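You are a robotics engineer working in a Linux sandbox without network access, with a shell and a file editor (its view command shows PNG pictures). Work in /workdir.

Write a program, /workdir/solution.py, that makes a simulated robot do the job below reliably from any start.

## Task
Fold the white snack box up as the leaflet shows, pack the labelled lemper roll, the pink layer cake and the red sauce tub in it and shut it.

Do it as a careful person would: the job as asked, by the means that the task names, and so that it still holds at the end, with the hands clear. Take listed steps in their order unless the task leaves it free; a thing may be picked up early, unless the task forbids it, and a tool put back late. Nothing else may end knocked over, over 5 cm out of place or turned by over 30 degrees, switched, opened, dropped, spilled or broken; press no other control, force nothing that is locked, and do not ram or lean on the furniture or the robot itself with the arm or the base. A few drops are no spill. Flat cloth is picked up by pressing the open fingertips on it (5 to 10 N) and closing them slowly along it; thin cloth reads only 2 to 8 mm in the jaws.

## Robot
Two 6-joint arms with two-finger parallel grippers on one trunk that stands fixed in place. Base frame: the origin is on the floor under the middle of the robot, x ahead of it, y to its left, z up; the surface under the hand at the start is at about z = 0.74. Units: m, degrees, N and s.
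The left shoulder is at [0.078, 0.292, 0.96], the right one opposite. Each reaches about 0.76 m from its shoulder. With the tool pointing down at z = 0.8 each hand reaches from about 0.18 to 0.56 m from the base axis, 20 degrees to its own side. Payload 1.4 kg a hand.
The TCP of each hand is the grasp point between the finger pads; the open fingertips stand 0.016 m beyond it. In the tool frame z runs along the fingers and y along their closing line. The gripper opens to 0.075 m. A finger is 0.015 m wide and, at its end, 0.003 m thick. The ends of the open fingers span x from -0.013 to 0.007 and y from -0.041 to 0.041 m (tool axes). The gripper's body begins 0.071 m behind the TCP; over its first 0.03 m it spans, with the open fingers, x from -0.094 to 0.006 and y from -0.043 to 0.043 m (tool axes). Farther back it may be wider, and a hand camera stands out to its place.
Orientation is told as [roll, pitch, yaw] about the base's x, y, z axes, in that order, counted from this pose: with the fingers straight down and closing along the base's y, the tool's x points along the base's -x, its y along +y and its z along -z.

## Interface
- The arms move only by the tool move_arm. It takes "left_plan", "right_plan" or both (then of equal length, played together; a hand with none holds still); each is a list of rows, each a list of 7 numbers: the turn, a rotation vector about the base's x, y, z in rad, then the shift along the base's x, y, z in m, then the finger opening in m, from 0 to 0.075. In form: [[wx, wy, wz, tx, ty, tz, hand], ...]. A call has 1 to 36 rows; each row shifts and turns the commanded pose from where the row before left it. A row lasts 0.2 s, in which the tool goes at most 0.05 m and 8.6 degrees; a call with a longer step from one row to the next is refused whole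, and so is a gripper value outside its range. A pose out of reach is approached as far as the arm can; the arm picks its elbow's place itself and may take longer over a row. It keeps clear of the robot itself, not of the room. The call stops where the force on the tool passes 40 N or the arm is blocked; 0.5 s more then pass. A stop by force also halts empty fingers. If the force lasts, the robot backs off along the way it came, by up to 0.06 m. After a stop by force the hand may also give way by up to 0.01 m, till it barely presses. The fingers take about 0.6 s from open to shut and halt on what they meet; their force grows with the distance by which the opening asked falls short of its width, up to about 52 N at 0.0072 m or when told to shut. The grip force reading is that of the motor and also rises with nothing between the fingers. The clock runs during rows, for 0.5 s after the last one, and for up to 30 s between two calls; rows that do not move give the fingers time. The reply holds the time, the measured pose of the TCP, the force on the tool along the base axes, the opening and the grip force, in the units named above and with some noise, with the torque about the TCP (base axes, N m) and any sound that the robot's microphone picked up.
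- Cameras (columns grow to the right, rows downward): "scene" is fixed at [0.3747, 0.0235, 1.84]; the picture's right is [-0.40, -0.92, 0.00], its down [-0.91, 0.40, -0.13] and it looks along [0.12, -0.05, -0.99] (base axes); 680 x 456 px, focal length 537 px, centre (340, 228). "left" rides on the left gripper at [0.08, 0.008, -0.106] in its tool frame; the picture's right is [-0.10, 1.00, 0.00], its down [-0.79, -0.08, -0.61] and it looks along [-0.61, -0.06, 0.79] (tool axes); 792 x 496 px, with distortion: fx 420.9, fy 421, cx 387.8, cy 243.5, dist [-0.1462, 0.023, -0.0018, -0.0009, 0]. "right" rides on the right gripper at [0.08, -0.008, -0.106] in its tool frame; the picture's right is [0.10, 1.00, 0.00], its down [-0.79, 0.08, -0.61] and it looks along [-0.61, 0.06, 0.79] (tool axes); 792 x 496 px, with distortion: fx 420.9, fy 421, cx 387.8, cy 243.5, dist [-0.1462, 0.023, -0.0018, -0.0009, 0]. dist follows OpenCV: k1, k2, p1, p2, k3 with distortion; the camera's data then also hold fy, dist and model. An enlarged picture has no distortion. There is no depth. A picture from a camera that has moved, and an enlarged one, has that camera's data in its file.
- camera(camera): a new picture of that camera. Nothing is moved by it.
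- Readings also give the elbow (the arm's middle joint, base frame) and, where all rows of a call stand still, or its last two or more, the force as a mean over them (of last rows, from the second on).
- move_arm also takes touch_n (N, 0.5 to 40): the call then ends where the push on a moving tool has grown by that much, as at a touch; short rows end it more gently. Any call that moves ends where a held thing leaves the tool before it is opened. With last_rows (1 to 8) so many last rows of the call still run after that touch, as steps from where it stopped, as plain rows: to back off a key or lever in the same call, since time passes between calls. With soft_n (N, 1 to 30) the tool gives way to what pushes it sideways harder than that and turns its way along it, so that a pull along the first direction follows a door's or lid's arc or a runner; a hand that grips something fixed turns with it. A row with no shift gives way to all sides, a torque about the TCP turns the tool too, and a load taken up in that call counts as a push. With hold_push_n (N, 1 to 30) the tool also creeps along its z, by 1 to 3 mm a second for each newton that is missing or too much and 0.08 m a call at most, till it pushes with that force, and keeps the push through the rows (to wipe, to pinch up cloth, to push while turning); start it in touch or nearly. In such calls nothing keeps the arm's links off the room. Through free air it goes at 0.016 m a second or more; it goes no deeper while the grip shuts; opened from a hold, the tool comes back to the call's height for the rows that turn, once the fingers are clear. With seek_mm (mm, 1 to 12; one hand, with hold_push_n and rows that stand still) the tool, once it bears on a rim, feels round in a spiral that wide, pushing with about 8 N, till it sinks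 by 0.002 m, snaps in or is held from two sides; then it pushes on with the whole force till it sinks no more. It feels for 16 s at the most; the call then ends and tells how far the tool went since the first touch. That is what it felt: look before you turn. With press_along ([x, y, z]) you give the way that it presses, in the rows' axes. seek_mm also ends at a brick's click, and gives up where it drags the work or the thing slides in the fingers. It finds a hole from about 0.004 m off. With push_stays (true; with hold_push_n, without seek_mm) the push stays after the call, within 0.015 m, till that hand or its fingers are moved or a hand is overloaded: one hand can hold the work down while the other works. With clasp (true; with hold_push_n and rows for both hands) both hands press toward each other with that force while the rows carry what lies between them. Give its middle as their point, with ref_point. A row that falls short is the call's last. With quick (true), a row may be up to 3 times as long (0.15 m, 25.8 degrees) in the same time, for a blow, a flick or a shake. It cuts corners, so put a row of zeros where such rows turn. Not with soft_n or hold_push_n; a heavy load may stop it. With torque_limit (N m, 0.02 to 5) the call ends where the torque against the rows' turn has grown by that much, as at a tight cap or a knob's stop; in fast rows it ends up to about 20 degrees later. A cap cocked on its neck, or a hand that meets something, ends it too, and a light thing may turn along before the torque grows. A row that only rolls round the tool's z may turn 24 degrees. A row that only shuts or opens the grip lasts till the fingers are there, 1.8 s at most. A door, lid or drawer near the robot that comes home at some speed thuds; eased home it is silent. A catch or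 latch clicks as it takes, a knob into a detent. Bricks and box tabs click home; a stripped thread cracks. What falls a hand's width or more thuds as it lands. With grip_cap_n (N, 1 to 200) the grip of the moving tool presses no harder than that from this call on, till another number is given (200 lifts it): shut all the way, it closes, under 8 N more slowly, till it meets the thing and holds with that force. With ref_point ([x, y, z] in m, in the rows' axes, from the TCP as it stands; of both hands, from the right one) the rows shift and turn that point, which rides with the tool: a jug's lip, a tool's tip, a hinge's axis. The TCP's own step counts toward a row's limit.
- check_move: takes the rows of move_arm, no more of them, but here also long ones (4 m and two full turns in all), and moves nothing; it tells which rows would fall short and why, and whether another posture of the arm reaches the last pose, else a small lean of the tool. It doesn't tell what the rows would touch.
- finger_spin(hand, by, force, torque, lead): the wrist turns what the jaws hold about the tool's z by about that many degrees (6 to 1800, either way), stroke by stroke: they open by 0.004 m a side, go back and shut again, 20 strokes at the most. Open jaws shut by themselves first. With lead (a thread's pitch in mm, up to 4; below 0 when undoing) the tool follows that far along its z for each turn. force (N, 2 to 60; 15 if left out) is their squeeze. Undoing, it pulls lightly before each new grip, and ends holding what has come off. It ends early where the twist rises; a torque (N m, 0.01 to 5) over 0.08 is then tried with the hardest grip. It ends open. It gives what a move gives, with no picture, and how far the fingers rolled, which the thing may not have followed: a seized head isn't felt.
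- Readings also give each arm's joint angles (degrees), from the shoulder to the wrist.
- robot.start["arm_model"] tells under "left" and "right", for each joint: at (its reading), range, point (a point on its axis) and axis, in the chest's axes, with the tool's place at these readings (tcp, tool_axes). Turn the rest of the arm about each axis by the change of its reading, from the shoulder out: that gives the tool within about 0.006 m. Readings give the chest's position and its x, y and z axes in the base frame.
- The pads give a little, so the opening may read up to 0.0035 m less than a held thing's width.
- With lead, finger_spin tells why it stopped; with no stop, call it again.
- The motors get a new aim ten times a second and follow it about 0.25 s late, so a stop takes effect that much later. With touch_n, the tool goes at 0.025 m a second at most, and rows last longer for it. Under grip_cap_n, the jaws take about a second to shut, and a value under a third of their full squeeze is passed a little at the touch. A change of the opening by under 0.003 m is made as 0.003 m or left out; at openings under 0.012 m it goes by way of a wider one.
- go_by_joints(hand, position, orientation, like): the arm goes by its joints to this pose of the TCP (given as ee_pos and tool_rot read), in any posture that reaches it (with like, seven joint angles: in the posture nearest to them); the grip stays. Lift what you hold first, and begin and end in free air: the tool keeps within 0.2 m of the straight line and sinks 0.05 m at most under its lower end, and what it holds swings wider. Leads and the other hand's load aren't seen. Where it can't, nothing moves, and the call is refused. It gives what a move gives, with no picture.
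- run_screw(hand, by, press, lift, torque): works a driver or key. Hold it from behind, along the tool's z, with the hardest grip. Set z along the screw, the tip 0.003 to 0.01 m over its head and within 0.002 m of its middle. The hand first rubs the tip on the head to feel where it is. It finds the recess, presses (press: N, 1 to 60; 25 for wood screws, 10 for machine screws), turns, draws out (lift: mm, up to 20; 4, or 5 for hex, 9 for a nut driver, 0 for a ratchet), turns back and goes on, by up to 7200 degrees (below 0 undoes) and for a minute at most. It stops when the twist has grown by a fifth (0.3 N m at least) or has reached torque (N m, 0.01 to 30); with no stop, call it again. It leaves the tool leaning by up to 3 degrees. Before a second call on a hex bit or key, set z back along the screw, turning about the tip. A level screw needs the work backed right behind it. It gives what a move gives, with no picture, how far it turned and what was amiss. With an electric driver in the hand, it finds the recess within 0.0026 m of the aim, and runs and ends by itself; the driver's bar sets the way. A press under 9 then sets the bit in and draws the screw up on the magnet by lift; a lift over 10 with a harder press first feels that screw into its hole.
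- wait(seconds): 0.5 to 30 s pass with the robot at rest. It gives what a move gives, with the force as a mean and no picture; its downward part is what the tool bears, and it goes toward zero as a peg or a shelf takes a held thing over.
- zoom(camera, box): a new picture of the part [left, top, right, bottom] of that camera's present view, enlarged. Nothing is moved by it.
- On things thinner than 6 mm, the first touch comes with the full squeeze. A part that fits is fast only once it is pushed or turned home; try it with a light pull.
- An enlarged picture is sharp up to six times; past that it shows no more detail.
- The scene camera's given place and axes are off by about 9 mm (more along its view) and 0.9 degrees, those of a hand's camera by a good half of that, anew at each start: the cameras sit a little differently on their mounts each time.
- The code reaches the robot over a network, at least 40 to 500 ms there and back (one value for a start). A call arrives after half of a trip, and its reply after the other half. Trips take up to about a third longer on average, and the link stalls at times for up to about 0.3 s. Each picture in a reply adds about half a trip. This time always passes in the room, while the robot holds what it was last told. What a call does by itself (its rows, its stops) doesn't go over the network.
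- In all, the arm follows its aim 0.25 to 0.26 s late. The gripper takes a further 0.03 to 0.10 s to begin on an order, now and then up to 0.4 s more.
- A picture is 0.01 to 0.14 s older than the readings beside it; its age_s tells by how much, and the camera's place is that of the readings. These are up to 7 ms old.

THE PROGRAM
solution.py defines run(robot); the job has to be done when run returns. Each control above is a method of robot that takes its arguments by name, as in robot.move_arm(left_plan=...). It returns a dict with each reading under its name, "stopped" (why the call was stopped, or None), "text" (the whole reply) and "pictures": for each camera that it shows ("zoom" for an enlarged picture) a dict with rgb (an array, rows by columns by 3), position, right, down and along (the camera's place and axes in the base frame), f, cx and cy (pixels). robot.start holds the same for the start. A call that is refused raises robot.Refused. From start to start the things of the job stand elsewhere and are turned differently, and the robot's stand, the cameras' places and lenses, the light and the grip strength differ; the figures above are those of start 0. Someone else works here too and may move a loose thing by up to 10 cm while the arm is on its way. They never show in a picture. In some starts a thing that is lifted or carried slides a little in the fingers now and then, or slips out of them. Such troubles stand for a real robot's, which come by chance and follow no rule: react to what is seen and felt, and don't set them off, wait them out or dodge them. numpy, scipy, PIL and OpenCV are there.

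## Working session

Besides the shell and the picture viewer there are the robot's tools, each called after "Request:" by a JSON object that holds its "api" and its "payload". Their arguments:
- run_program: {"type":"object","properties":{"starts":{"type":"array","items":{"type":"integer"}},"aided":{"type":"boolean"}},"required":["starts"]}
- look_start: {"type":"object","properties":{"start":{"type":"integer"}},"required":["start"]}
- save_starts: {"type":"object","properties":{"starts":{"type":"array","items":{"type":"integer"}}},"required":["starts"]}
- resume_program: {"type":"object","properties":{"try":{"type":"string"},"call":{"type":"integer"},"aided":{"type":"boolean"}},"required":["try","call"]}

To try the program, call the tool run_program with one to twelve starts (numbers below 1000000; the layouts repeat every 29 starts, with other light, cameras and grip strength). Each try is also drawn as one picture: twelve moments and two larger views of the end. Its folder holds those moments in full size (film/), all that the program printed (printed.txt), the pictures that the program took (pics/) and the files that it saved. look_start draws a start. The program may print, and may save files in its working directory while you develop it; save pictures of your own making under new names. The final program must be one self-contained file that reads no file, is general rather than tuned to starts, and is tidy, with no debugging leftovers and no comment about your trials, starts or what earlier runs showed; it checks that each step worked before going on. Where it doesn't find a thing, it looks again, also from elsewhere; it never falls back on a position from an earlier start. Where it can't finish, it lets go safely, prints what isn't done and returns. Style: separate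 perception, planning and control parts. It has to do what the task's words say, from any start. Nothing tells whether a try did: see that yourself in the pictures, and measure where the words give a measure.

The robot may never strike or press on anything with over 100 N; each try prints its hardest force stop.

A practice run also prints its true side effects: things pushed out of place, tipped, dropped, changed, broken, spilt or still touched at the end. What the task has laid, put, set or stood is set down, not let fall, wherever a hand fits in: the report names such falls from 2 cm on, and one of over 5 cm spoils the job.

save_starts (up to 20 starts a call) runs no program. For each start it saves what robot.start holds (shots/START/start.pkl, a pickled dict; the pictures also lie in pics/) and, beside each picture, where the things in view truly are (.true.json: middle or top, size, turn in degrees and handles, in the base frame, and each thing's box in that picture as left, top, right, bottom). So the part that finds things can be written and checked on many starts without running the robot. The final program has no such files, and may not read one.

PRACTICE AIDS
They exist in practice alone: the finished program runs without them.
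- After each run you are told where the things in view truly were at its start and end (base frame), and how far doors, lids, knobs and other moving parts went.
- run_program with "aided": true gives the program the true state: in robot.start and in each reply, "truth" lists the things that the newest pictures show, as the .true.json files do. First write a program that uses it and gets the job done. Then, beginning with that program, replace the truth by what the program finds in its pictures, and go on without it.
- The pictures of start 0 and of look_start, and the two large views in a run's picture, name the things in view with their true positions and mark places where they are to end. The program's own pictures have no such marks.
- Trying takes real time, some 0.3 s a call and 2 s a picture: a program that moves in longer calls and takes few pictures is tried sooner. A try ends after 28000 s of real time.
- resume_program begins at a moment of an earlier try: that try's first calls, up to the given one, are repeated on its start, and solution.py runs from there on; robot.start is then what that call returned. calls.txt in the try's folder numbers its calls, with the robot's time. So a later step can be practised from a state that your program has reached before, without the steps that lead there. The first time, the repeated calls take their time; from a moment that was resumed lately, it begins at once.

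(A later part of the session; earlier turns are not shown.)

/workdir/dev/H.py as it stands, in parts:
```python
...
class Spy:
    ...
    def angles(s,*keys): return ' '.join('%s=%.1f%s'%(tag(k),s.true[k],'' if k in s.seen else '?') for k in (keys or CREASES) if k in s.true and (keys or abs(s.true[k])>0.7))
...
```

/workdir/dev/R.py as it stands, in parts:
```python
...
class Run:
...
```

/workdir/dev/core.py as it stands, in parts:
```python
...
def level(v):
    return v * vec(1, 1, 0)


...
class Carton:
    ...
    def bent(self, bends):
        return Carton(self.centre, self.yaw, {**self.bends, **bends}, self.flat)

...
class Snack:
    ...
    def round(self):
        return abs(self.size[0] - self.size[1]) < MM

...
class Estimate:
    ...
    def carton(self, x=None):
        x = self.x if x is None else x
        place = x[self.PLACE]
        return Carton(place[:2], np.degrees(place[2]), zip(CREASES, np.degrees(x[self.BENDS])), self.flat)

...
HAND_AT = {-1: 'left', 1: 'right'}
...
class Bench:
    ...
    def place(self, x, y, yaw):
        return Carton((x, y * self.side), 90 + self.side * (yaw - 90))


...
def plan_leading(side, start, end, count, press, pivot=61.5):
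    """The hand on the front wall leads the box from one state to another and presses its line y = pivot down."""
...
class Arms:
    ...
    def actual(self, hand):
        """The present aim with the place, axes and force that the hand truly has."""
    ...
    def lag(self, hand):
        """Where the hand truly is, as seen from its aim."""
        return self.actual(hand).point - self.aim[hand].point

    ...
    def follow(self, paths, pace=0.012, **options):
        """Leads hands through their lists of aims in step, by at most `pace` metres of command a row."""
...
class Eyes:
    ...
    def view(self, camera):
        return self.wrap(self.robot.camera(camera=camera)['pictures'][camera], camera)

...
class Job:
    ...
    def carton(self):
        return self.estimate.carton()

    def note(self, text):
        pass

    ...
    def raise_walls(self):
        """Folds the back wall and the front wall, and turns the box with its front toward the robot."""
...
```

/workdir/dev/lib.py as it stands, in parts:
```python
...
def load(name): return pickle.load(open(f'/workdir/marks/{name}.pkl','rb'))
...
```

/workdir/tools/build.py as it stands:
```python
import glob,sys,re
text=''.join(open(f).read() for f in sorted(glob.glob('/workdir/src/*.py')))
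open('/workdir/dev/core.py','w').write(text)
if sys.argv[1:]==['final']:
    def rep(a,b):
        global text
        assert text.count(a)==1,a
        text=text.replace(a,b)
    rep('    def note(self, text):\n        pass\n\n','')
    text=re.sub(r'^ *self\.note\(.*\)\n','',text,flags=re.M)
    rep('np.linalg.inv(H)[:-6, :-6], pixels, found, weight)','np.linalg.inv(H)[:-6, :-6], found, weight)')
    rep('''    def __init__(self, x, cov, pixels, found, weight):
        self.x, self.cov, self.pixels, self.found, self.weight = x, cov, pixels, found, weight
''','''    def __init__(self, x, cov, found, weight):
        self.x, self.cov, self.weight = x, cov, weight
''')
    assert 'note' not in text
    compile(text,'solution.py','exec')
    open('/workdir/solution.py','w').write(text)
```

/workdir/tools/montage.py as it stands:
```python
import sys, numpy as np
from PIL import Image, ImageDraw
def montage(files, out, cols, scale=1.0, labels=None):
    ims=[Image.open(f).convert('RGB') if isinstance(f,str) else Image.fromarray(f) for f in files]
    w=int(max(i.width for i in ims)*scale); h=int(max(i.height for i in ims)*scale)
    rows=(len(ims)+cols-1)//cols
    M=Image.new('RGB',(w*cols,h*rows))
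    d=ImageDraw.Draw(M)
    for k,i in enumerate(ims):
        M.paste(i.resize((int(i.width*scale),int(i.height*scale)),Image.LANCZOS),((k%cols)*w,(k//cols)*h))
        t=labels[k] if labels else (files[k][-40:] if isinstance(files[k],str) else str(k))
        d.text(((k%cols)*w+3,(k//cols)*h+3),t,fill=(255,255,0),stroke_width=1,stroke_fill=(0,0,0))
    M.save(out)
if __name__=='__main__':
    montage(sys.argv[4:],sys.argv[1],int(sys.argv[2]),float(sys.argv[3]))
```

```bash
cd /workdir
sed -n 1,133p src/d_plan.py
```

```text
# ----------------------------------------------------------------------------
# Planning: poses, reach and clearance
# ----------------------------------------------------------------------------
class Setback(Exception):
    """A step that didn't go as planned; it may be tried again."""


OPEN = 0.075
HAND_AT = {-1: 'left', 1: 'right'}
TIP = vec(-1.5, 0, 16) * MM
PLATE = vec(12, 0, -66) * MM


class Aim:
    """A pose for a hand: the tool point `offset` lies at `point` and pushes with `force` and `moment`."""

    def __init__(self, point, axes, opening, offset=TIP, force=0 * Z, moment=0 * Z):
        self.point, self.axes, self.opening = point, axes, opening
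        self.offset, self.force, self.moment = offset, force, moment

    def but(self, **changes):
        return Aim(**{**vars(self), **changes})

    def shifted(self, shift):
        return self.but(point=self.point + shift)

    def turned(self, centre, axis, degrees):
        R = turn(axis, degrees)
        return self.but(point=centre + R @ (self.point - centre), axes=R @ self.axes)

    def relaxed(self):
        return self.but(force=0 * Z, moment=0 * Z)

    def withdrawn(self, distance):
        return self.relaxed().shifted(-distance * self.axes[:, 2])

    def towards(self, other, share):
        mixed = {k: v + share * (vars(other)[k] - v) for k, v in vars(self).items()}
        return Aim(**{**mixed, 'axes': exp_rot(share * log_rot(other.axes @ self.axes.T)) @ self.axes})

    def joints(self, hand):
        return inverse(hand, self.point - self.axes @ self.offset, self.axes)

    def torques(self, hand, q):
        return jacobian(hand, q).T @ np.r_[self.force, self.moment + np.cross(self.axes @ self.offset, self.force)]

    def command(self, hand, q):
        """The joint angles to ask for, so that the soft joints stand at q and give the force."""
        if not (self.force.any() or self.moment.any()):
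            return q
        return q + self.torques(hand, q) * (1 / JOINT_STIFFNESS + JOINT_GIVE)


def aim_of(hand, q, opening):
    p, R = forward(hand, q)
    return Aim(p + R @ TIP, R, opening)


def pad(opening, side):
    """The end of one finger's pad in the tool frame; side is the sign of that finger's y."""
    return TIP + Y * side * opening / 2


def pointing(heading, lean):
    """The direction that is `lean` degrees from straight down toward a level heading."""
    return unit(heading) * sind(lean) - Z * cosd(lean)


def reach_margin(hand, aims):
    """The least joint margin over some aims and over the commands that their forces take."""
    margins = []
    for aim in aims:
        q = aim.joints(hand)
        margins += [joint_margin(q)] + ([] if q is None else [joint_margin(aim.command(hand, q))])
    return min(margins)


def drawn_in(hand, aim):
    """An aim and its stand-ins ever nearer to the shoulder, for a pose at the end of the arm's reach."""
    return (aim.shifted(-back * outward(hand, aim.point)) for back in np.arange(0, 0.025, 0.003))


def trunk_margin(hand, q, opening):
    """How far the hand and wrist stay ahead of the space that the robot keeps for its own trunk."""
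    corners = np.vstack(robot_pieces(hand, q, opening)[:-2])
    return np.min(corners[corners[:, 2] < 1.03, 0], initial=1.0) - 0.18


def feasible(hand, aims, obstacles=None, clearance=0.003):
    if reach_margin(hand, aims) < 5:
        return False
    poses = [(aim, aim.joints(hand)) for aim in aims]
    return (all(trunk_margin(hand, aim.command(hand, q), aim.opening) > 0.015 for aim, q in poses) and
            (obstacles is None
             or all(room(hand, q, aim.opening, obstacles, clearance) >= clearance for aim, q in poses)))


def gap(pieces, points, beyond=0.06):
    """How near convex pieces come to points; anything farther than `beyond` counts as that far."""
    least = beyond
    for corners in pieces:
        near = points[((points > corners.min(0) - least) & (points < corners.max(0) + least)).all(1)]
        if len(near):
            planes = ConvexHull(corners).equations
            least = min(least, (near @ planes[:, :3].T + planes[:, 3]).max(1).min())
    return least


def rest_aim(hand):
    return Aim(vec(0.27, 0.40 * SIDE[hand], 0.93), TOOL_DOWN, OPEN)


def raised_aim(hand):
    """Here an arm is clear of the sight of a scene camera that stands low at its side."""
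    return aim_of(hand, np.radians([15, -20, 90, 60, 90, 0]), OPEN)


def lookout_aim(hand):
    return Aim(vec(0.34, 0.15 * SIDE[hand], 0.95), tool_frame(pointing(X, 10), x=turn(Z, 20 * SIDE[hand]) @ -X), OPEN)


def room(hand, q, opening, obstacles, beyond=0.06):
    """How far an arm stays from the table and from some points."""
    pieces = robot_pieces(hand, q, opening)
    return min(gap(pieces, obstacles, beyond), np.vstack(pieces)[:, 2].min() - TABLE)


def outward(hand, point):
    return unit(level(point - SHOULDER[hand]))
```

```bash
cd /workdir; sed -n 166,392p src/d_plan.py
```

```text
def plan_survey(hand, carton):
    """Poses from which a hand's camera sees the flat blank, as unlike each other as may be."""
    s = SIDE[hand]
    middle = vec(np.clip(carton.centre[0], 0.40, 0.46), s * np.clip(s * carton.centre[1], -0.08, 0.2), TABLE)
    aims = [Aim(middle + vec(dx, dy * s, z), tool_frame(pointing(heading, lean), x=turn(Z, roll * s) @ -X), OPEN)
            for dx, dy, z, heading, lean, roll in ((-0.07, 0.04, 0.12, X, 0, 0), (-0.02, 0.10, 0.09, -s * Y, 20, -60),
                                                   (-0.02, 0.02, 0.07, X, 25, 20),
                                                   (-0.04, -0.02, 0.08, -s * Y, 15, -10),
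                                                   (0.0, 0.12, 0.10, -s * Y, 5, -100))]
    return [aim for aim in aims if feasible(hand, [aim])]


# ----------------------------------------------------------------------------
# Planning: strokes that fold the card
# ----------------------------------------------------------------------------
WORK_PLACE = Carton((0.43, 0.0), 270)


class Bench:
    """The places at which the box is worked on. On side 1 the flat blank has its lid to the robot's right;
    side -1 is the mirror image. `setback` brings the unfolded box nearer to the robot."""

    def __init__(self, side, setback):
        self.side = side
        self.flat = self.place(0.45 - setback, 0.0, 180)
        self.tipped = self.place(0.47 - min(setback, 0.025), 0.15, 148).lying_on('back')
        self.level = self.place(0.44 - min(setback, 0.055), 0.03, 160)
        self.turned = self.place(0.44 - min(setback, 0.02), 0.05, 243)

    def place(self, x, y, yaw):
        return Carton((x, y * self.side), 90 + self.side * (yaw - 90))


def back_wall_hold(carton, side):
    """The open fingertips keep the back wall flat on the table."""
    heading = turn(Z, 7 * side) @ -carton.axes[:, 1]
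    return Aim(carton.at(30 * side, 88, 3), tool_frame(pointing(heading, 20), x=heading), OPEN, force=-20 * Z)


def plan_raising(carton, side, squeeze):
    """The end of one pad bears on the front wall's cut edge and raises the base by friction. An edge that is
    off the table already is taken farther up the pad."""
    push, opening, start = carton.axes[:, 1], 0.03, max(carton.bends['back'], 0)
    axes = tool_frame(pointing(push, 15), x=side * carton.axes[:, 0])
    offset = front_pad(carton, axes, opening) - min(2 * start, 4) * MM * Z
    aims = []
    for t in np.linspace(start, 62, 9):
        tipped = carton.lying_on('back').bent({'back': t})
        lift = np.interp(t, (start, start + 14, 45, 60), (0, 2.2, 2.15, 1.9))
        force = vec(0, np.interp(t, (30, 60), (squeeze, squeeze - 2)), lift)
        aims.append(Aim(tipped.on('front', 35 * side, -126, 0), axes, opening, offset,
                        tipped.frames()['base'][0] @ force))
    return aims


def front_grip(carton, side, y=-74, opening=0.0, tilt=0.0):
    """The hand that raised the base has the front wall, beside the notch."""
    return pinch(carton, 'front', -40 * side, y, 25 * side, side, opening, tilt)


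def plan_leading(side, start, end, count, press, pivot=61.5):
    """The hand on the front wall leads the box from one state to another and presses its line y = pivot down."""
    aims = []
    for share in np.linspace(0, 1, count + 1)[1:]:
        carton = start.towards(end, share)
        aim = front_grip(carton, side)
        aims.append(aim.but(force=-press * Z, moment=np.cross(carton.at(0, pivot) - aim.point, -press * Z)))
    return aims


def plan_overfolding(carton, bench):
    """The base is slid aside and laid far over toward the lid, for a wall springs back by almost half."""
    start, end = bench.tipped.bent({'back': 60}), bench.tipped.bent({'back': 148})
    return plan_leading(bench.side, carton.bent({'back': 45}), start, 3, 1) + plan_leading(bench.side, start, end, 6, 5)


def plan_front_wall(bench):
    """The base comes down on the table again, and the front wall is bent past upright."""
    side, level = bench.side, bench.level.lying_on('back').bent({'back': 45})
    halfway = bench.tipped.towards(level, 0.45).bent({'back': 85})
    return (plan_leading(side, bench.tipped.bent({'back': 148}), halfway, 3, 0.5)
            + plan_leading(side, halfway, level, 2, 0)
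            + plan_leading(side, bench.level, bench.level.bent({'front': 45}), 1, 4, 40)
            + plan_leading(side, bench.level.bent({'front': 45}), bench.level.bent({'front': 118}), 4, 3, 40))


def plan_turning(bench):
    upright = {'front': 90}
    return (plan_leading(bench.side, bench.level.bent({'front': 118}), bench.level.bent(upright), 2, 2, 0)
            + plan_leading(bench.side, bench.level.bent(upright), bench.turned.bent(upright), 6, 0.5, -61.5))


def plan_counter(hold, aims, grip_of_table=0.15):
    """The holding hand's aims: it takes that part of the other hand's level force which the table doesn't."""
    out = []
    for aim in aims:
        size = np.linalg.norm(level(aim.force)) + 1e-9
        out.append(hold.but(force=hold.force - level(aim.force) * max(1 + grip_of_table * hold.force[2] / size, 0)))
    return out


def pinch(carton, name, x, y, slant, camera, opening=0.0, tilt=0.0):
    """Fingertips on a panel's point (x, y), pointing at its crease, slanted in its plane and tilted out of it."""
    R, panel = carton.frames()[name][0], PANELS[name]
    side = X if panel.away[1] else Y
    along = R @ turn(panel.axis, tilt) @ (-panel.away * cosd(slant) - side * sind(slant))
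    return Aim(carton.on(name, x, y), tool_frame(along, x=camera * (R @ side)), opening)


def leaning(carton, side, inward, forward, roll=0.0):
    """Tool axes for a hand that comes from one side and from the front; unrolled, its camera is at the front."""
    along = carton.axes @ vec(-side * np.tan(np.radians(inward)), np.tan(np.radians(forward)), -1)
    return tool_frame(along, x=carton.axes @ vec(side * sind(roll), -cosd(roll), 0))


FINGER_RIBS = np.vstack([np.linspace(FINGER[0][i], FINGER[0][j], 38) for i, j in ((0, 4), (2, 5), (1, 6), (3, 7))]) * MM


def touch(carton, name, x, y, axes, force, opening=0.0, offset=TIP):
    """The finger that `offset` is on, or both, push on a panel's outer face, with the tip over its point (x, y)."""
    R, t = carton.frames()[name]
    aim = Aim(carton.on(name, x, y, 0), axes, opening, offset, force * R[:, 2])
    ribs = np.vstack([(FINGER_RIBS + Y * opening / 2) * vec(1, s, 1) for s in (1, -1) if s * offset[1] >= 0])
    ribs = ((ribs - offset) @ axes.T + aim.point - t) @ R / MM
    hull = PANELS[name].hull.astype(np.float32)
    depth = max([0] + [z for u, v, z in ribs if cv2.pointPolygonTest(hull, (float(u), float(v)), False) >= 0])
    return aim.shifted(-depth * MM * R[:, 2])


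def front_pad(carton, axes, opening):
    return pad(opening, -np.sign(axes[:, 1] @ carton.axes[:, 1]))


def with_run_out(aims, before, after, back):
    """A stroke with a way in, a second's rest at its end and a way out."""
    end = aims[-1].relaxed()
    way_out = [end, end.shifted(after), end.shifted(after).withdrawn(back)]
    return [aims[0].relaxed().shifted(before)] + aims + aims[-1:] * 5 + way_out


def plan_front_ear(carton, side):
    """An ear springs back by almost half, so it is pushed round till it lies on its wall."""
    ear, back = ('front ear', side), carton.axes[:, 1]
    aims = [touch(carton.bent({ear: t}), ear, side * 127, -89.5, leaning(carton, side, 30, 15), 3.3)
            for t in (0, 30, 60, 90, 120, 150, 174)]
    return with_run_out(aims, -0.012 * back, 0.01 * back, 0.08)


def plan_back_ear(carton, side):
    """The back wall is not held: it follows the finger forward and then backward."""
    ear, back = ('back ear', side), carton.axes[:, 1]
    stations = ((0, carton.bends['back'], 46, 28), (20, 85, 46, 30), (55, 88, 44, 34), (90, 85, 40, 40),
                (120, 78, 37, 40), (145, 70, 34, 41), (170, 62, 32, 42))
    aims = [touch(carton.bent({ear: t, 'back': wall}), ear, side * 133, 83.5,
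                  leaning(carton, side, inward, forward, -21), 2.8)
            for t, wall, inward, forward in stations]
    return with_run_out(aims, 0.008 * back, -0.01 * back, 0.08)


def plan_righting(carton, side):
    """A push from behind on the lid's wing sets the back wall upright."""
    aims = [touch(carton.bent({'back': t}), ('wing', side), side * 122, 178, leaning(carton, side, 55, 22, -20), force)
            for t, force in ((43, 0), (56, 0.4), (70, 0.7), (82, 1.0), (92, 1.5))]
    out = side * carton.axes[:, 0]
    way_out = [aims[3].relaxed()] + [aims[2].relaxed().shifted(d * out) for d in (0.02, 0.05)]
    return [aims[0].shifted(0.05 * out)] + aims + way_out


def plan_side_wall(carton, side):
    """The leading finger, hooked under the free edge, raises the outer wall and lays the inner wall over level."""
    stations = ((14, 0, 48, 8, 48, 0, 1.0, 0.8), (25, 0, 47, 10, 45, 0, 1.9, 1.2), (42, 0, 43, 15, 42, 0, 1.9, 0.6),
                (65, 0, 35, 22, 42, 0, 1.9, 0), (90, 0, 22, 28, 44, 0, 2.5, 0), (90, 30, 12, 31, 46, 0, 4.5, 0),
                (90, 60, 5, 31, 44, 0.036, 4.5, -0.5), (90, 88, 0, 31, 40, 0.072, 4.5, -1.2))
    aims, inner = [], ('inner', side)
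    for outer, rim, inward, forward, reach, opening, push, drag in stations:
        bent = carton.bent({('outer', side): outer, ('rim', side): rim, inner: 0})
        axes = leaning(carton, side, inward, forward)
        leading = pad(opening, -side * np.sign(axes[:, 1] @ carton.axes[:, 0]))
        aim = touch(bent, inner, side * (170 + reach), 5, axes, push, opening, leading)
        aims.append(aim.but(force=aim.force - drag * side * bent.frames()[inner][0][:, 0]))
    return aims


def plan_tuck(carton, side):
    """One finger takes the inner wall down while the other keeps the outer wall upright."""
    inward = -side * carton.axes[:, 0]
    stations = ((84, 5, 55, 31, 0.072, 4, 1.2), (75, 12, 45, 35, 0.056, 4, 1.2), (75, 22, 34, 40, 0.052, 2.5, 1.2),
                (75, 36, 25, 44, 0.05, 1.5, 1.2), (86, 38, 25, 44, 0.028, 0.5, 1.2), (93, 38, 25, 44, 0.016, 0, 0.8))
    return [Aim(carton.at(side * x, y, z), leaning(carton, side, 0, lean), opening, force=push * inward - press * Z)
            for x, y, z, lean, opening, press, push in stations]


def side_hold(carton, side, opening, press):
    """The fingers are astride a side wall and the plate between them bears on its top."""
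    return Aim(carton.at(side * 95, -29, 68), leaning(carton, side, 0, 44), opening, PLATE, -press * Z)


def box_hold(carton, side):
    """How a hand keeps the box down: by the front wall, clear of the ear, or by its side's finished wall."""
    if carton.bends['front ear', side] < 45:
        return pinch(carton, 'front', side * 65, -72, side * 30, side).but(force=-8 * Z)
    if carton.bends['inner', side] < 45:
        return pinch(carton, 'front', side * 52, -94, side * 37, side).but(force=-8 * Z)
    if not carton.near(WORK_PLACE, 0.03, 9):
        return pinch(carton, 'front', side * 30, -98, side * 25, side).but(force=-8 * Z)
    return Aim(carton.at(side * 95, -12, 51), leaning(carton, side, 0, 56), 0.0, force=-10 * Z)


def carried(aim, start, end, panel):
    """The aim that goes along with a panel from one state of the carton to another."""
    (R0, t0), (R1, t1) = start.frames()[panel], end.frames()[panel]
    return aim.but(point=R1 @ R0.T @ (aim.point - t0) + t1, axes=R1 @ R0.T @ aim.axes)


def plan_squaring(carton, side):
    """The holding hand slides the box to its place and sets the front wall upright."""
    end = Carton(WORK_PLACE.centre, WORK_PLACE.yaw, {**carton.bends, 'front': 90})
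    hold = box_hold(carton, side)
    aims = [carried(hold, carton, carton.towards(end, share), 'front') for share in (0.33, 0.66, 1)]
    return [aim.but(force=-0.5 * Z) for aim in aims] + aims[-1:]


def plan_bracing(hold, aims):
    """The holding hand's aims: it takes most of the other hand's level force."""
    forces = [-0.8 * level(aim.force) for aim in aims]
```

```bash
cd /workdir; echo "--- pinched/overfolded"; for f in runs/10[1358]_start*/log.txt runs/115_start*/log.txt; do s=$(grep -m1 '^side' $f); p=$(grep -m1 ' pinched' $f | sed 's/.*pinched//; s/ o[+-]=.*//'); o=$(grep -m1 ' overfolded' $f | sed 's/.*overfolded//; s/ o[+-]=.*//'); [ -n "$o" ] && echo "$(echo $f | cut -d/ -f2) $s |$p ||$o"; done | cut -c1-210
```

```text
--- pinched/overfolded
103_start104 side 1 | l(-35,-37,91)F(-0,0,0)o2 box d(-7,23,-1) tilt42 | front=3.1 back=41.2 || l(51,38,86)F(-3,-0,-9)o3 box d(45,-32,-30) tilt151 | front=-4.8 back=138.9 lid=11.7 flap=1.0 be-=-3.2
103_start105 side -1 | r(38,-38,91)F(-0,0,1)o2 box d(5,16,1) tilt41 | front=4.2 back=40.3 || r(-47,47,85)F(3,-1,-9)o2 box d(-47,-28,30) tilt149 | front=-2.6 back=138.5 lid=9.8 flap=1.1 be+=-2.4
103_start113 side 1 | l(-35,-58,103)F(-8,15,-12)o3 box d(-5,22,-2) tilt39 | front=8.1 back=38.2 || l(40,-1,55)F(-0,2,-3)o3 box d(80,14,-37) tilt16 | front=125.7 back=24.4
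103_start114 side 1 | l(-39,-36,93)F(0,-0,1)o2 box d(2,9,1) tilt42 | front=3.0 back=40.8 || l(34,36,87)F(-4,-0,-9)o3 box d(37,-46,-32) tilt149 | front=-3.2 back=138.7 lid=10.5 flap=0.8 be-=-2.7
103_start115 side 1 | l(-39,-38,90)F(1,-0,1)o2 box d(1,19,-0) tilt41 | front=4.8 back=39.8 || l(50,33,84)F(-3,-0,-9)o2 box d(54,-40,-31) tilt150 | front=-3.8 back=138.8 lid=10.9 flap=1.0 be-=-2.9
103_start121 side -1 | r(37,-38,92)F(0,1,0)o2 box d(1,17,1) tilt42 | front=3.7 back=41.0 || r(-46,44,87)F(4,-1,-10)o2 box d(-48,-30,32) tilt148 | front=-2.0 back=138.5 lid=9.1 be+=-2.2
103_start148 side 1 | l(-37,-37,90)F(0,-1,1)o2 box d(-13,9,1) tilt41 | front=4.4 back=40.1 || l(23,37,85)F(-4,-1,-9)o3 box d(10,-44,-31) tilt149 | front=-3.1 back=138.7 lid=9.9 flap=1.0 be-=-2.5
103_start169 side -1 | r(40,-37,91)F(-1,-1,1)o2 box d(-6,37,3) tilt41 | front=3.7 back=40.6 || r(-38,36,82)F(2,-0,-8)o2 box d(-41,-20,38) tilt149 | front=-3.6 back=139.8 lid=9.0 flap=1.3 be+=-4.6
103_start89 side 1 | l(-39,-37,92)F(0,0,1)o2 box d(-11,17,0) tilt41 | front=3.8 back=40.5 || l(34,35,83)F(-2,-0,-9)o2 box d(22,-41,-33) tilt151 | front=-4.4 back=138.9 lid=11.4 flap=1.1 be-=-3.0
103_start94 side 1 | l(-39,-38,92)F(0,0,1)o2 box d(-12,13,-1) tilt42 | front=3.7 back=40.8 || l(35,38,86)F(-3,-1,-9)o3 box d(22,-40,-34) tilt149 | front=-3.1 back=138.6 lid=10.0 flap=1.2 be-=-2.5
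103_start98 side 1 | l(-38,-38,91)F(0,-0,1)o2 box d(-16,8,1) tilt41 | front=3.8 back=40.6 || l(30,36,86)F(-3,-0,-9)o2 box d(17,-48,-33) tilt150 | front=-4.2 back=138.8 lid=11.1 flap=1.0 be-=-3.0
105_start113 side 1 | l(-38,-37,92)F(0,-0,1)o2 box d(-4,24,-2) tilt41 | front=4.0 back=40.6 || l(35,39,83)F(-3,0,-9)o3 box d(25,-29,-37) tilt150 | front=-4.2 back=138.8 lid=10.9 flap=1.0 be-=-2.9
105_start114 side 1 | l(-39,-38,92)F(0,-0,1)o2 box d(1,8,2) tilt42 | front=3.5 back=40.7 || l(31,32,85)F(-3,0,-9)o2 box d(35,-51,-32) tilt150 | front=-4.2 back=138.8 lid=11.1 flap=0.9 be-=-2.9
105_start169 side -1 | r(39,-38,92)F(-0,-0,1)o2 box d(-7,39,3) tilt41 | front=3.9 back=40.2 || r(-41,36,83)F(3,-0,-9)o2 box d(-42,-22,38) tilt149 | front=-3.0 back=139.8 lid=8.6 flap=1.0 be+=-4.2
105_start177 side 1 | l(-38,-37,91)F(1,-1,1)o2 box d(-13,7,1) tilt42 | front=3.7 back=40.8 || l(17,35,83)F(-3,-0,-9)o3 box d(4,-48,-31) tilt150 | front=-4.6 back=138.8 lid=11.3 flap=0.9 be-=-3.0
105_start178 side 1 | l(-39,-38,92)F(0,0,1)o2 box d(7,6,1) tilt42 | front=3.6 back=40.8 || l(34,35,86)F(-3,-0,-9)o2 box d(44,-49,-32) tilt150 | front=-3.9 back=138.7 lid=10.6 flap=0.9 be-=-2.7
105_start179 side -1 | r(39,-36,93)F(-0,-0,1)o2 box d(2,17,1) tilt42 | front=3.4 back=40.8 || r(-45,37,85)F(3,-0,-9)o2 box d(-48,-37,30) tilt151 | front=-4.4 back=138.9 lid=11.5 flap=1.0 be+=-3.1
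105_start185 side 1 | l(-38,-38,92)F(-0,1,0)o2 box d(-16,9,1) tilt41 | front=3.6 back=40.4 || l(30,32,87)F(-3,-1,-9)o2 box d(16,-51,-33) tilt149 | front=-3.6 back=138.7 lid=10.4 flap=0.9
105_start191 side 1 | l(-39,-37,90)F(1,-0,1)o2 box d(-7,23,-1) tilt41 | front=3.7 back=40.6 || l(48,38,86)F(-3,-1,-9)o2 box d(44,-33,-30) tilt151 | front=-4.6 back=138.9 lid=11.3 flap=1.0 be-=-3.0
105_start20 side 1 | l(-39,-37,92)F(0,-0,1)o2 box d(-2,16,-1) tilt41 | front=4.1 back=40.2 || l(37,39,85)F(-3,-0,-9)o3 box d(31,-38,-36) tilt150 | front=-4.0 back=138.8 lid=11.3 flap=1.0 be-=-3.0
105_start37 side -1 | r(39,-38,90)F(-0,-0,1)o2 box d(5,18,0) tilt41 | front=4.5 back=40.0 || r(-36,36,85)F(3,-0,-9)o2 box d(-30,-37,34) tilt149 | front=-3.8 back=138.7 lid=10.5 flap=0.8 be+=-2.7
105_start42 side 1 | l(-38,-38,92)F(0,0,1)o2 box d(-3,5,2) tilt42 | front=3.6 back=40.7 || l(33,34,87)F(-3,-1,-9)o2 box d(33,-53,-30) tilt150 | front=-4.3 back=138.8 lid=11.0 flap=0.7 be-=-2.9
105_start97 side 1 | l(-38,-40,90)F(0,0,1)o2 box d(10,2,1) tilt40 | front=5.1 back=39.7 || l(41,31,87)F(-2,-1,-9)o2 box d(58,-55,-25) tilt151 | front=-4.5 back=138.9 lid=11.7 be-=-2.9
108_start20 side 1 | l(-40,-36,92)F(1,-1,1)o2 box d(-3,17,-0) tilt42 | front=3.5 back=40.9 || l(39,33,83)F(-3,0,-9)o2 box d(34,-43,-34) tilt152 | front=-4.9 back=139.0 lid=12.2 w+=1.3 be-=-3.3
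108_start37 side -1 | r(38,-37,92)F(-0,0,1)o2 box d(5,18,0) tilt42 | front=3.9 back=40.9 || r(-38,36,85)F(3,-0,-9)o2 box d(-31,-36,34) tilt148 | front=-2.8 back=138.5 lid=9.7 flap=1.2 be+=-2.3
108_start42 side 1 | l(-40,-37,92)F(0,-0,1)o2 box d(-4,4,1) tilt42 | front=3.5 back=40.8 || l(26,27,85)F(-2,-0,-9)o2 box d(27,-61,-32) tilt151 | front=-5.0 back=138.9 lid=11.9 flap=0.9 be-=-3.2
108_start97 side 1 | l(-37,-36,91)F(0,-0,1)o2 box d(10,3,1) tilt42 | front=3.9 back=40.5 || l(42,35,87)F(-3,-1,-9)o2 box d(59,-51,-27) tilt151 | front=-4.3 back=138.9 lid=11.5 be-=-3.0
115_start113 side 1 | l(-38,-38,91)F(0,-0,1)o2 box d(-5,23,-2) tilt41 | front=4.4 back=40.3 || l(31,46,86)F(-3,-0,-9)o3 box d(23,-22,-37) tilt147 | front=-1.6 back=138.4 lid=8.8 flap=0.8 be-=-2.1
115_start114 side 1 | l(-39,-38,91)F(0,-0,1)o2 box d(1,8,2) tilt41 | front=4.0 back=40.2 || l(28,28,82)F(-1,1,-8)o3 box d(32,-56,-31) tilt154 | front=-7.2 back=139.2 lid=14.0 flap=0.9 be-=-4.0
115_start177 side 1 | l(-38,-36,93)F(-0,0,1)o2 box d(-13,8,1) tilt42 | front=3.7 back=41.0 || l(18,34,84)F(-3,-0,-9)o3 box d(1,-49,-33) tilt150 | front=-3.8 back=138.8 lid=11.1 flap=0.9 w+=1.3 be-=-2.9
115_start178 side 1 | l(-40,-37,92)F(1,-0,1)o2 box d(7,6,2) tilt42 | front=3.6 back=40.7 || l(33,30,84)F(-2,0,-9)o2 box d(44,-53,-32) tilt150 | front=-4.4 back=138.8 lid=11.1 flap=0.9 be-=-2.8
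115_start179 side -1 | r(39,-38,91)F(-0,0,1)o2 box d(2,16,0) tilt41 | front=4.1 back=40.5 || r(-45,41,85)F(3,-0,-9)o2 box d(-48,-33,30) tilt150 | front=-3.6 back=138.7 lid=10.7 flap=1.0 be+=-2.8
115_start219 side -1 | r(38,-38,89)F(-0,-0,1)o2 box d(-4,7,-1) tilt41 | front=4.4 back=39.7 || r(-49,40,44)F(-0,-0,-1)o2 box d(-106,59,25) tilt15 | front=123.4 back=27.0
115_start97 side 1 | l(-40,-38,92)F(0,0,1)o2 box d(8,3,2) tilt41 | front=3.7 back=40.5 || l(36,34,87)F(-3,-0,-9)o2 box d(56,-54,-24) tilt152 | front=-5.0 back=139.1 lid=12.5 flap=0.9 be-=-3.4
```

```bash
cd /workdir; echo "--- second side wall"; for f in runs/10[1358]_start*/log.txt runs/115_start*/log.txt; do sed -n '/== 9/,/== 10/p' $f | grep -m2 'looked\|laid over' | sed 's/^.*looked [lr]([^)]*)F([^)]*)o[0-9]* /L /; s/^#[0-9]* laid over//' | sed 's/| .*\(o[+-]=[0-9.]* r[+-]=[0-9.]* i[+-]=[0-9.]*\).*/\1/' | tr '\n' ' ' | cut -c1-200; echo; done | grep -v '^$'
```

```text
--- second side wall
L r(94,-42,66)F(1,1,-9)o9 box d(7,4,-1) |   lag -3 l(-44,-2,71)F(-0,0,-3)o73 r(101,-38,67)F(-0,0,-8)o9 box d(16,13,-3) o-=79.1 r-=91.3 i-=11.5 
L r(87,-70,93)F(1,-0,1)o20 box d(-0,5,0) |   lag -4 l(-102,-38,66)F(1,1,-9)o9 r(45,-3,69)F(0,0,-3)o72 box d(-11,14,2) o+=83.7 r+=88.6 i+=11.5 
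L r(93,-43,67)F(1,1,-9)o9 box d(-8,-3,2) |   lag -3 l(-42,2,70)F(-1,-0,-2)o72 r(97,-40,67)F(0,1,-8)o9 box d(-1,2,1) o-=81.1 r-=89.1 i-=11.7 
L r(96,-39,68)F(1,1,-9)o9 box d(4,-2,-0) |   lag -3 l(-44,1,70)F(-0,-0,-3)o72 r(103,-36,67)F(-1,0,-9)o9 box d(17,5,-2) o-=81.3 r-=89.8 i-=11.4 
L r(88,-70,92)F(0,-0,1)o20 box d(-3,-1,1) |   lag -3 l(-99,-35,66)F(0,-0,-7)o9 r(44,-1,70)F(0,-0,-3)o72 box d(-10,5,2) o+=81.5 r+=90.1 i+=11.5 
L r(95,-44,65)F(1,1,-8)o9 box d(-7,13,1) |   lag -3 l(-44,0,70)F(-0,0,-3)o71 r(99,-40,65)F(0,-0,-7)o9 box d(0,21,-0) o-=81.7 r-=89.1 i-=11.6 
L r(84,-66,94)F(1,-0,2)o20 box d(-22,-5,3) |   lag -3 l(-100,-39,65)F(0,-0,-7)o9 r(42,2,70)F(1,-0,-2)o72 box d(-29,-2,4) o+=81.8 r+=88.1 i+=11.7 
L r(94,-41,66)F(1,1,-8)o9 box d(1,11,-1) |   lag -0 l(-47,0,73)F(0,1,-5)o72 r(101,-38,66)F(-0,0,-8)o9 box d(12,17,-2) o-=81.4 r-=86.5 i-=11.6 
L r(94,-40,66)F(1,1,-8)o9 box d(-1,11,-0) |   lag -2 l(-45,0,71)F(0,0,-3)o72 r(102,-37,66)F(-0,0,-8)o9 box d(10,18,-2) o-=83.4 r-=88.0 i-=11.5 
L r(94,-42,66)F(1,2,-9)o9 box d(-9,13,2) |   lag -2 l(-44,0,72)F(-0,0,-3)o72 r(100,-38,66)F(-0,0,-8)o9 box d(1,22,-0) o-=78.5 r-=90.5 i-=11.6 
L r(94,-38,67)F(1,0,-7)o9 box d(8,5,-2) |   lag -4 l(-46,-2,70)F(-0,0,-3)o72 r(100,-34,67)F(-0,-1,-7)o9 box d(20,12,-3) o-=83.5 r-=88.7 i-=11.4 
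L r(93,-43,67)F(1,2,-9)o9 box d(-8,-3,2) |   lag -2 l(-44,0,71)F(-0,0,-3)o72 r(98,-38,67)F(0,-0,-8)o9 box d(-0,5,-0) o-=80.5 r-=88.9 i-=11.6 
L r(89,-73,90)F(1,-0,3)o20 box d(-22,-5,3) |   lag -3 l(-101,-40,65)F(1,1,-8)o9 r(45,1,70)F(0,-0,-3)o72 box d(-32,-3,4) o+=80.3 r+=89.6 i+=11.5 
L r(95,-40,66)F(1,1,-8)o9 box d(-9,14,1) |   lag -2 l(-42,1,71)F(-1,-0,-3)o72 r(101,-38,66)F(-0,0,-8)o9 box d(1,19,-1) o-=83.1 r-=87.7 i-=11.6 
L r(94,-43,66)F(1,2,-9)o9 box d(-9,-8,1) |   lag -2 l(-43,1,71)F(-0,0,-3)o72 r(99,-38,66)F(-0,0,-8)o9 box d(0,1,0) o-=81.1 r-=88.2 i-=11.7 
L r(86,-67,94)F(0,-0,1)o20 box d(-3,1,1) |   lag -2 l(-102,-36,67)F(1,0,-8)o9 r(43,0,71)F(0,0,-3)o72 box d(-14,9,3) o+=81.1 r+=89.4 i+=11.5 
L r(95,-42,65)F(1,2,-9)o9 box d(-9,13,1) |   lag -3 l(-46,0,70)F(-0,-0,-3)o72 r(101,-38,66)F(-0,0,-8)o9 box d(2,22,-0) o-=81.3 r-=89.8 i-=11.5 
L r(95,-35,67)F(1,0,-8)o9 box d(7,6,-1) |   lag -3 l(-44,0,70)F(-0,-0,-3)o72 r(100,-33,67)F(-1,-0,-8)o9 box d(16,11,-3) o-=83.8 r-=87.5 i-=11.5 
L r(97,-39,67)F(1,2,-9)o9 box d(2,2,0) |   lag -2 l(-45,-3,71)F(-0,0,-4)o72 r(103,-34,67)F(-0,-0,-8)o9 box d(11,12,-2) tilt1 o-=83.2 r-=87.7 i-=11.6 
L r(86,-69,92)F(1,-0,2)o20 box d(-3,4,1) |   lag -6 l(-101,-37,67)F(0,0,-8)o9 r(46,-1,67)F(0,-1,-2)o72 box d(-14,11,2) o+=81.7 r+=92.5 i+=11.7 
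L r(96,-41,66)F(1,1,-8)o9 box d(-10,2,1) |   lag -3 l(-46,1,70)F(-0,-0,-3)o72 r(101,-38,66)F(-0,-0,-7)o9 box d(-1,9,0) o-=81.6 r-=89.3 i-=11.4 
L r(95,-38,65)F(2,2,-8)o9 box d(-12,-9,1) |   lag -3 l(-45,2,70)F(-0,-0,-3)o72 r(102,-33,66)F(-0,-0,-7)o9 box d(-1,0,0) o-=79.9 r-=91.3 i-=11.4 
L r(93,-40,67)F(1,1,-8)o9 box d(8,6,-2) | front=89.3  lag -3 l(-43,0,70)F(-0,-0,-3)o72 r(102,-39,67)F(-1,0,-8)o9 box d(21,10,-4) o-=83.1 r-=88.6 i-=11.6 
L r(93,-43,67)F(1,2,-9)o9 box d(-8,-4,2) |   lag -5 l(-44,-1,69)F(-1,-0,-2)o72 r(98,-38,67)F(0,0,-8)o9 box d(-1,4,1) o-=81.1 r-=91.1 i-=11.5 
L r(94,-40,66)F(1,0,-7)o9 box d(-9,13,1) |   lag -2 l(-43,0,71)F(-0,0,-3)o72 r(100,-37,66)F(-0,-1,-7)o9 box d(1,20,-1) o-=82.4 r-=87.5 i-=11.7 
L r(94,-40,66)F(1,1,-8)o9 box d(-9,-8,1) |   lag -3 l(-44,1,70)F(-0,-0,-2)o72 r(100,-38,66)F(-0,-0,-7)o9 box d(0,-3,-1) o-=79.9 r-=90.3 i-=12.1 
L r(86,-68,93)F(1,-0,2)o20 box d(-3,1,1) |   lag -1 l(-104,-41,66)F(1,0,-8)o9 r(44,3,72)F(0,-0,-3)o72 box d(-16,13,3) tilt1 o+=79.3 r+=91.4 i+=11.4 
L r(95,-48,66)F(1,2,-9)o9 box d(-14,-7,2) |   lag -4 l(-45,1,69)F(-0,-1,-2)o72 r(101,-42,66)F(-0,-0,-7)o9 box d(-3,3,1) o-=81.2 r-=92.0 i-=11.4 
```

```bash
cd /workdir; grep MARK runs/115_start219/log.txt; cat > solution.py <<'E'
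import sys,os; sys.path.insert(0,'/workdir/dev')
from R import *
import core
po=core.plan_overfolding
def run(robot):
    with open('log.txt','w',buffering=1) as f, contextlib.redirect_stdout(f):
        R=Run(robot,'115_start219/1'); J=R.J
        def plan(carton,bench):
            aims=po(carton,bench); hand=HAND_AT[-bench.side]
            for a in aims[:-1]:
                J.arms.follow({hand:[a]},pace=0.02); J.eyes.view('scene'); R.note('step lag %s'%(J.arms.lag(hand)*1e3).round()); print('   ',R.spy.place())
            raise KeyboardInterrupt
        core.plan_overfolding=plan
        try: J.raise_walls()
        except KeyboardInterrupt: pass
    print(open('log.txt').read())
E
python3 - <<'E'
import sys; sys.path.insert(0,'/workdir/dev')
from L import *
m=pickle.load(open('/workdir/runs/115_start219/1.pkl','rb')); J=m['J']; b=J.bench
print(m['n'],b.side,b.flat.centre,b.flat.yaw,b.tipped.centre,b.tipped.yaw,b.level.centre,J.carton.centre,J.carton.yaw)
E
```

```text
MARK 0 call 23 t=31
MARK 1 call 144 t=193
144 -1 [ 0.45 -0.    0.74] 0 [ 0.47 -0.15  0.74] 32 [ 0.44 -0.03  0.74] [ 0.455 -0.002  0.74 ] 3.3036816330312835
```

View /workdir/runs/115_start219/film.png

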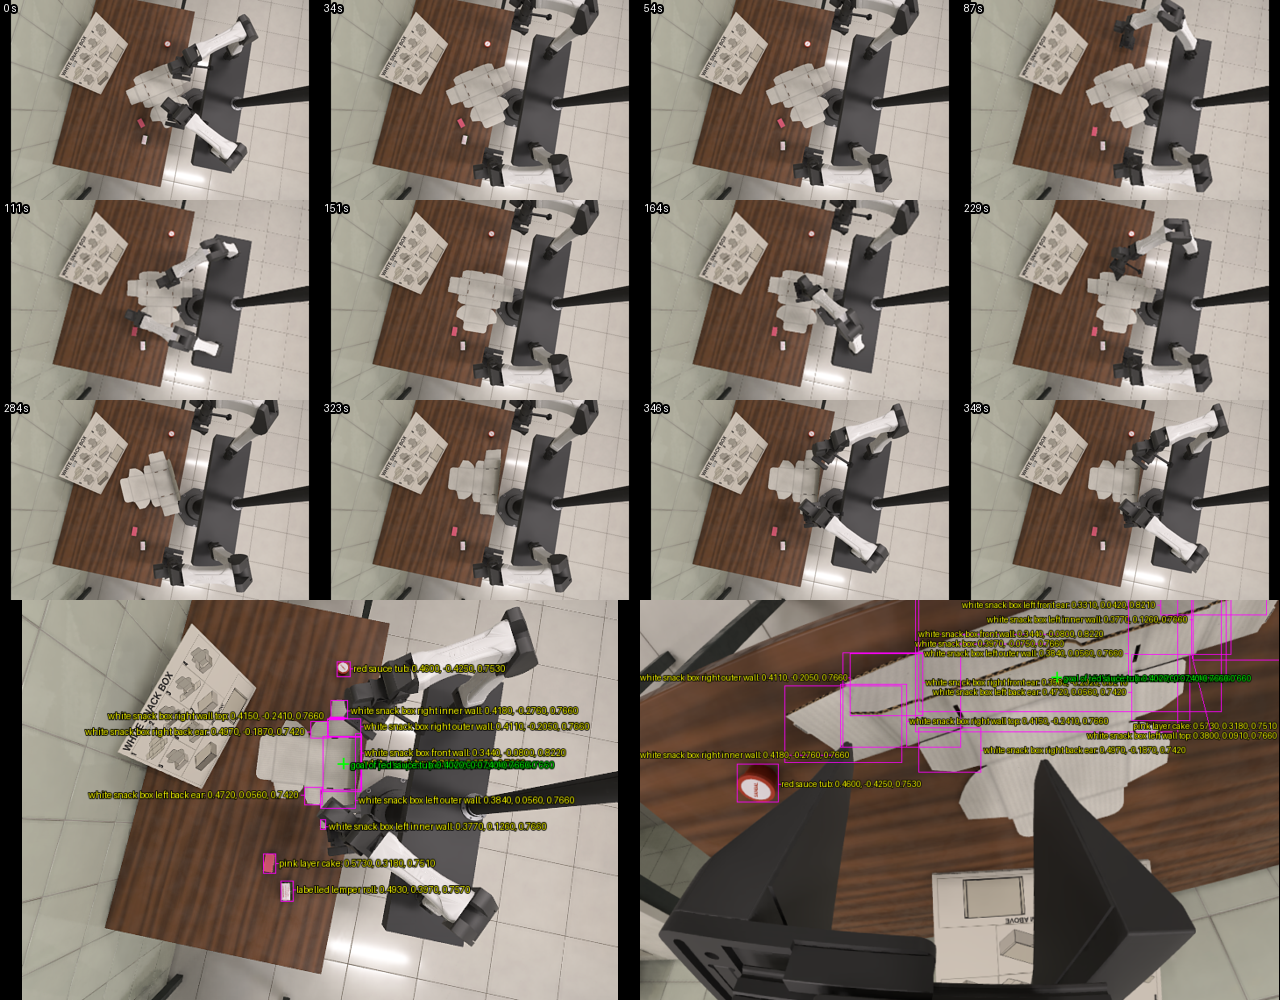

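Request:
{"api": "resume_program", "payload": {"try": "runs/115_start219", "call": 144, "aided": true}}

```text
start 219: the program ran to its end; ended at 239 s after 32 calls; force stops 0; side effects: sb box front is still touched; picture: runs/116_start219/film.png
truly, at the start (base frame, m): white snack box middle [0.476, -0.036, 0.741], turned 35.0 degrees; labelled lemper roll middle [0.491, 0.357, 0.757], turned 178.0 degrees; white snack box inside top [0.473, -0.033, 0.743], turned 35.0 degrees; pink layer cake middle [0.54, 0.252, 0.751], turned 40.0 degrees; red sauce tub middle [0.473, -0.343, 0.753], turned -113.0 degrees; white snack box left wall top middle [0.339, -0.131, 0.741], turned to -0.0 degrees (shut 90.0, open 0.0); white snack box left inner wall middle [0.31, -0.152, 0.741], turned to -0.0 degrees (shut 90.0, open 0.0); white snack box left outer wall middle [0.368, -0.111, 0.741], turned to -0.0 degrees (shut 90.0, open 0.0); white snack box left back ear middle [0.322, -0.03, 0.741], turned to 0.0 degrees (shut 90.0, open 0.0); white snack box tuck flap middle [0.318, 0.19, 0.741], turned to -0.0 degrees (shut 90.0, open 0.0); white snack box left front ear middle [0.428, -0.182, 0.741], turned to -0.0 degrees (shut 90.0, open 0.0); white snack box lid middle [0.369, 0.117, 0.741], turned to -0.0 degrees (shut 90.0, open 0.0); white snack box left lid wing middle [0.277, 0.054, 0.741], turned to 0.0 degrees (shut 90.0, open 0.0); white snack box back wall middle [0.422, 0.041, 0.741], turned to -0.0 degrees (shut 90.0, open 0.0); white snack box right lid wing middle [0.46, 0.181, 0.741], turned to 0.0 degrees (shut 90.0, open 0.0); white snack box front wall middle [0.529, -0.113, 0.741], turned to 0.0 degrees (shut 90.0,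 open 0.0)
truly, at the end (base frame, m): white snack box middle [0.361, 0.025, 0.774], turned 30.0 degrees; labelled lemper roll middle [0.493, 0.397, 0.757], turned -167.0 degrees; white snack box inside top [0.359, 0.029, 0.774], turned 30.0 degrees; pink layer cake middle [0.573, 0.318, 0.751], turned 2.0 degrees; red sauce tub middle [0.46, -0.425, 0.753], turned 141.0 degrees; white snack box front wall middle [0.377, -0.004, 0.833], turned to 93.5 degrees (shut 90.0, open 0.0); white snack box right front ear middle [0.483, 0.058, 0.833], turned to 0.0 degrees (shut 90.0, open 0.0); white snack box right outer wall middle [0.474, 0.091, 0.775], turned to 0.8 degrees (shut 90.0, open 0.0); white snack box right wall top middle [0.505, 0.11, 0.776], turned to -0.0 degrees (shut 90.0, open 0.0); white snack box back wall middle [0.318, 0.098, 0.741], turned to 32.2 degrees (shut 90.0, open 0.0); white snack box left front ear middle [0.272, -0.066, 0.832], turned to 0.0 degrees (shut 90.0, open 0.0); white snack box left outer wall middle [0.248, -0.041, 0.774], turned to 0.6 degrees (shut 90.0, open 0.0); white snack box right back ear middle [0.425, 0.159, 0.742], turned to 0.1 degrees (shut 90.0, open 0.0); white snack box right inner wall middle [0.535, 0.128, 0.776], turned to 0.0 degrees (shut 90.0, open 0.0); white snack box left wall top middle [0.216, -0.059, 0.774], turned to -0.0 degrees (shut 90.0, open 0.0); white snack box left back ear middle [0.213, 0.035, 0.741], turned to 0.0 degrees (shut 90.0, open 0.0)
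truly, parts that move: white snack box left wall top turns from 90 (shut) to 0 (open) degrees: -0 at the start, -0 to -0 on the way, -0 at the end; white snack box left inner wall turns from 90 (shut) to 0 (open) degrees: -0 at the start, -0 to -0 on the way, -0 at the end; white snack box left outer wall turns from 90 (shut) to 0 (open) degrees: -0 at the start, -0 to 2.5 on the way, 0.6 at the end; white snack box left back ear turns from 90 (shut) to 0 (open) degrees: 0 at the start, -0.9 to 0 on the way, 0 at the end; white snack box tuck flap turns from 90 (shut) to 0 (open) degrees: -0 at the start, -0 to -0 on the way, 0 at the end; white snack box left front ear turns from 90 (shut) to 0 (open) degrees: -0 at the start, -0 to -0 on the way, 0 at the end; white snack box lid turns from 90 (shut) to 0 (open) degrees: -0 at the start, -0 to 0.6 on the way, 0.6 at the end; white snack box left lid wing turns from 90 (shut) to 0 (open) degrees: 0 at the start, 0 to 0.1 on the way, 0.1 at the end
[1s 0.83 w365]#145 looked box d(-4,-8,-1) | 
[2s 0.83 w334][3r 0.85 w145]#151 edge l(-30,87,4)F(0,-1,-21)o74 r(-35,-126,0)F(0,5,-2)o30 box d(-5,-9,-1) | 
#153 raised l(-29,87,5)F(0,-3,-21)o74 r(-35,-29,165)F(-0,5,-6)o30 box d(-4,21,-1) tilt58 | front=8.9 back=58.0 be-=-0.9 o-=2.5
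[4r 0.63 w176]#156 tilt 19.161028652655364 l(-31,88,4)F(0,-1,-21)o74 r(17,-117,99)F(-0,-0,0)o50 box d(-5,-6,-1) tilt19 | front=0.6 back=19.1 be-=0.0
#160 pinched r(39,-38,91)F(-0,0,1)o2 box d(-4,7,-1) tilt41 | front=3.6 back=40.4 o+=0.8 o-=0.7
#162 step lag [-1. -2. -6.] r(45,-71,100)F(-0,-0,-0)o2 box d(-6,-31,8) tilt44 | front=6.5
    box [451 -32 788] yaw 11.0 tilt 44
#164 step lag [-2. -1. -4.] r(45,-103,109)F(0,-0,-0)o2 box d(-13,-74,18) tilt48 | front=7.3 back=42.9
    box [447 -76 793] yaw 21.0 tilt 48
#166 step lag [-2.  3. -1.] r(42,-133,117)F(0,-1,-0)o2 box d(-20,-119,28) tilt51 | front=8.0 back=45.2
    box [ 442 -121  798] yaw 31.0 tilt 51
#168 step lag [ 4. -8. -9.] r(33,-116,123)F(-0,0,-2)o2 box d(-24,-113,28) tilt60 | front=14.7 back=58.6
    box [ 438 -115  796] yaw 31.0 tilt 60
#170 step lag [ 2. -3. -7.] r(15,-81,130)F(-0,-0,-2)o2 box d(-37,-85,28) tilt66 | front=21.1 back=65.7
    box [423 -88 799] yaw 31.0 tilt 66
#172 step lag [-2.  3. -3.] r(-6,-45,130)F(0,-0,-4)o2 box d(-54,-53,29) tilt67 | front=33.0 back=67.2
    box [404 -57 799] yaw 32.0 tilt 67
#174 step lag [ -5.   9. -13.] r(-24,-10,107)F(-0,-0,-2)o2 box d(-77,-4,28) tilt48 | front=64.6 back=48.2
    box [379 -10 788] yaw 31.0 tilt 48
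#176 step lag [ -4.  13. -19.] r(-37,19,81)F(-0,-0,-1)o2 box d(-93,32,27) tilt32 | front=93.5 back=32.2
    box [361  25 774] yaw 30.0 tilt 32
```

```bash
cd /workdir; cat > /tmp/exp_over.py <<'E'
import sys,os; sys.path.insert(0,'/workdir/dev')
from R import *
import core
S=os.getcwd().split('start')[-1]
exec(open('/tmp/variant.py').read())
def run(robot):
    with open('log.txt','w',buffering=1) as f, contextlib.redirect_stdout(f):
        R=Run(robot,'115_start%s/1'%S); J=R.J
        def plan(carton,bench):
            aims=variant(carton,bench); hand=HAND_AT[-bench.side]; print('@@')
            for a in aims:
                J.arms.follow({hand:[a]},pace=0.02); J.eyes.view('scene'); a=J.arms.actual(hand); b=R.spy.box
                print('lag',(J.arms.lag(hand)*1e3).round(),'F',a.force.round(1),'box',(np.array(b['centre'])*1e3).round(),b['yaw'],b['tilt'],R.spy.angles('front','back','lid'))
            raise KeyboardInterrupt
        core.plan_overfolding=plan
        try: J.raise_walls()
        except KeyboardInterrupt: pass
    print(open('log.txt').read().split('@@')[1])
E
cat > /tmp/variant.py <<'E'
def variant(carton,bench):
    at=lambda t:bench.tipped.bent({'back':t})
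    return (plan_leading(bench.side,carton.bent({'back':45}),at(50),3,0)+plan_leading(bench.side,at(50),at(89),3,0)
        +plan_leading(bench.side,at(89),at(148),4,5))
E
cp /tmp/exp_over.py solution.py
```

```text
(no output)
```

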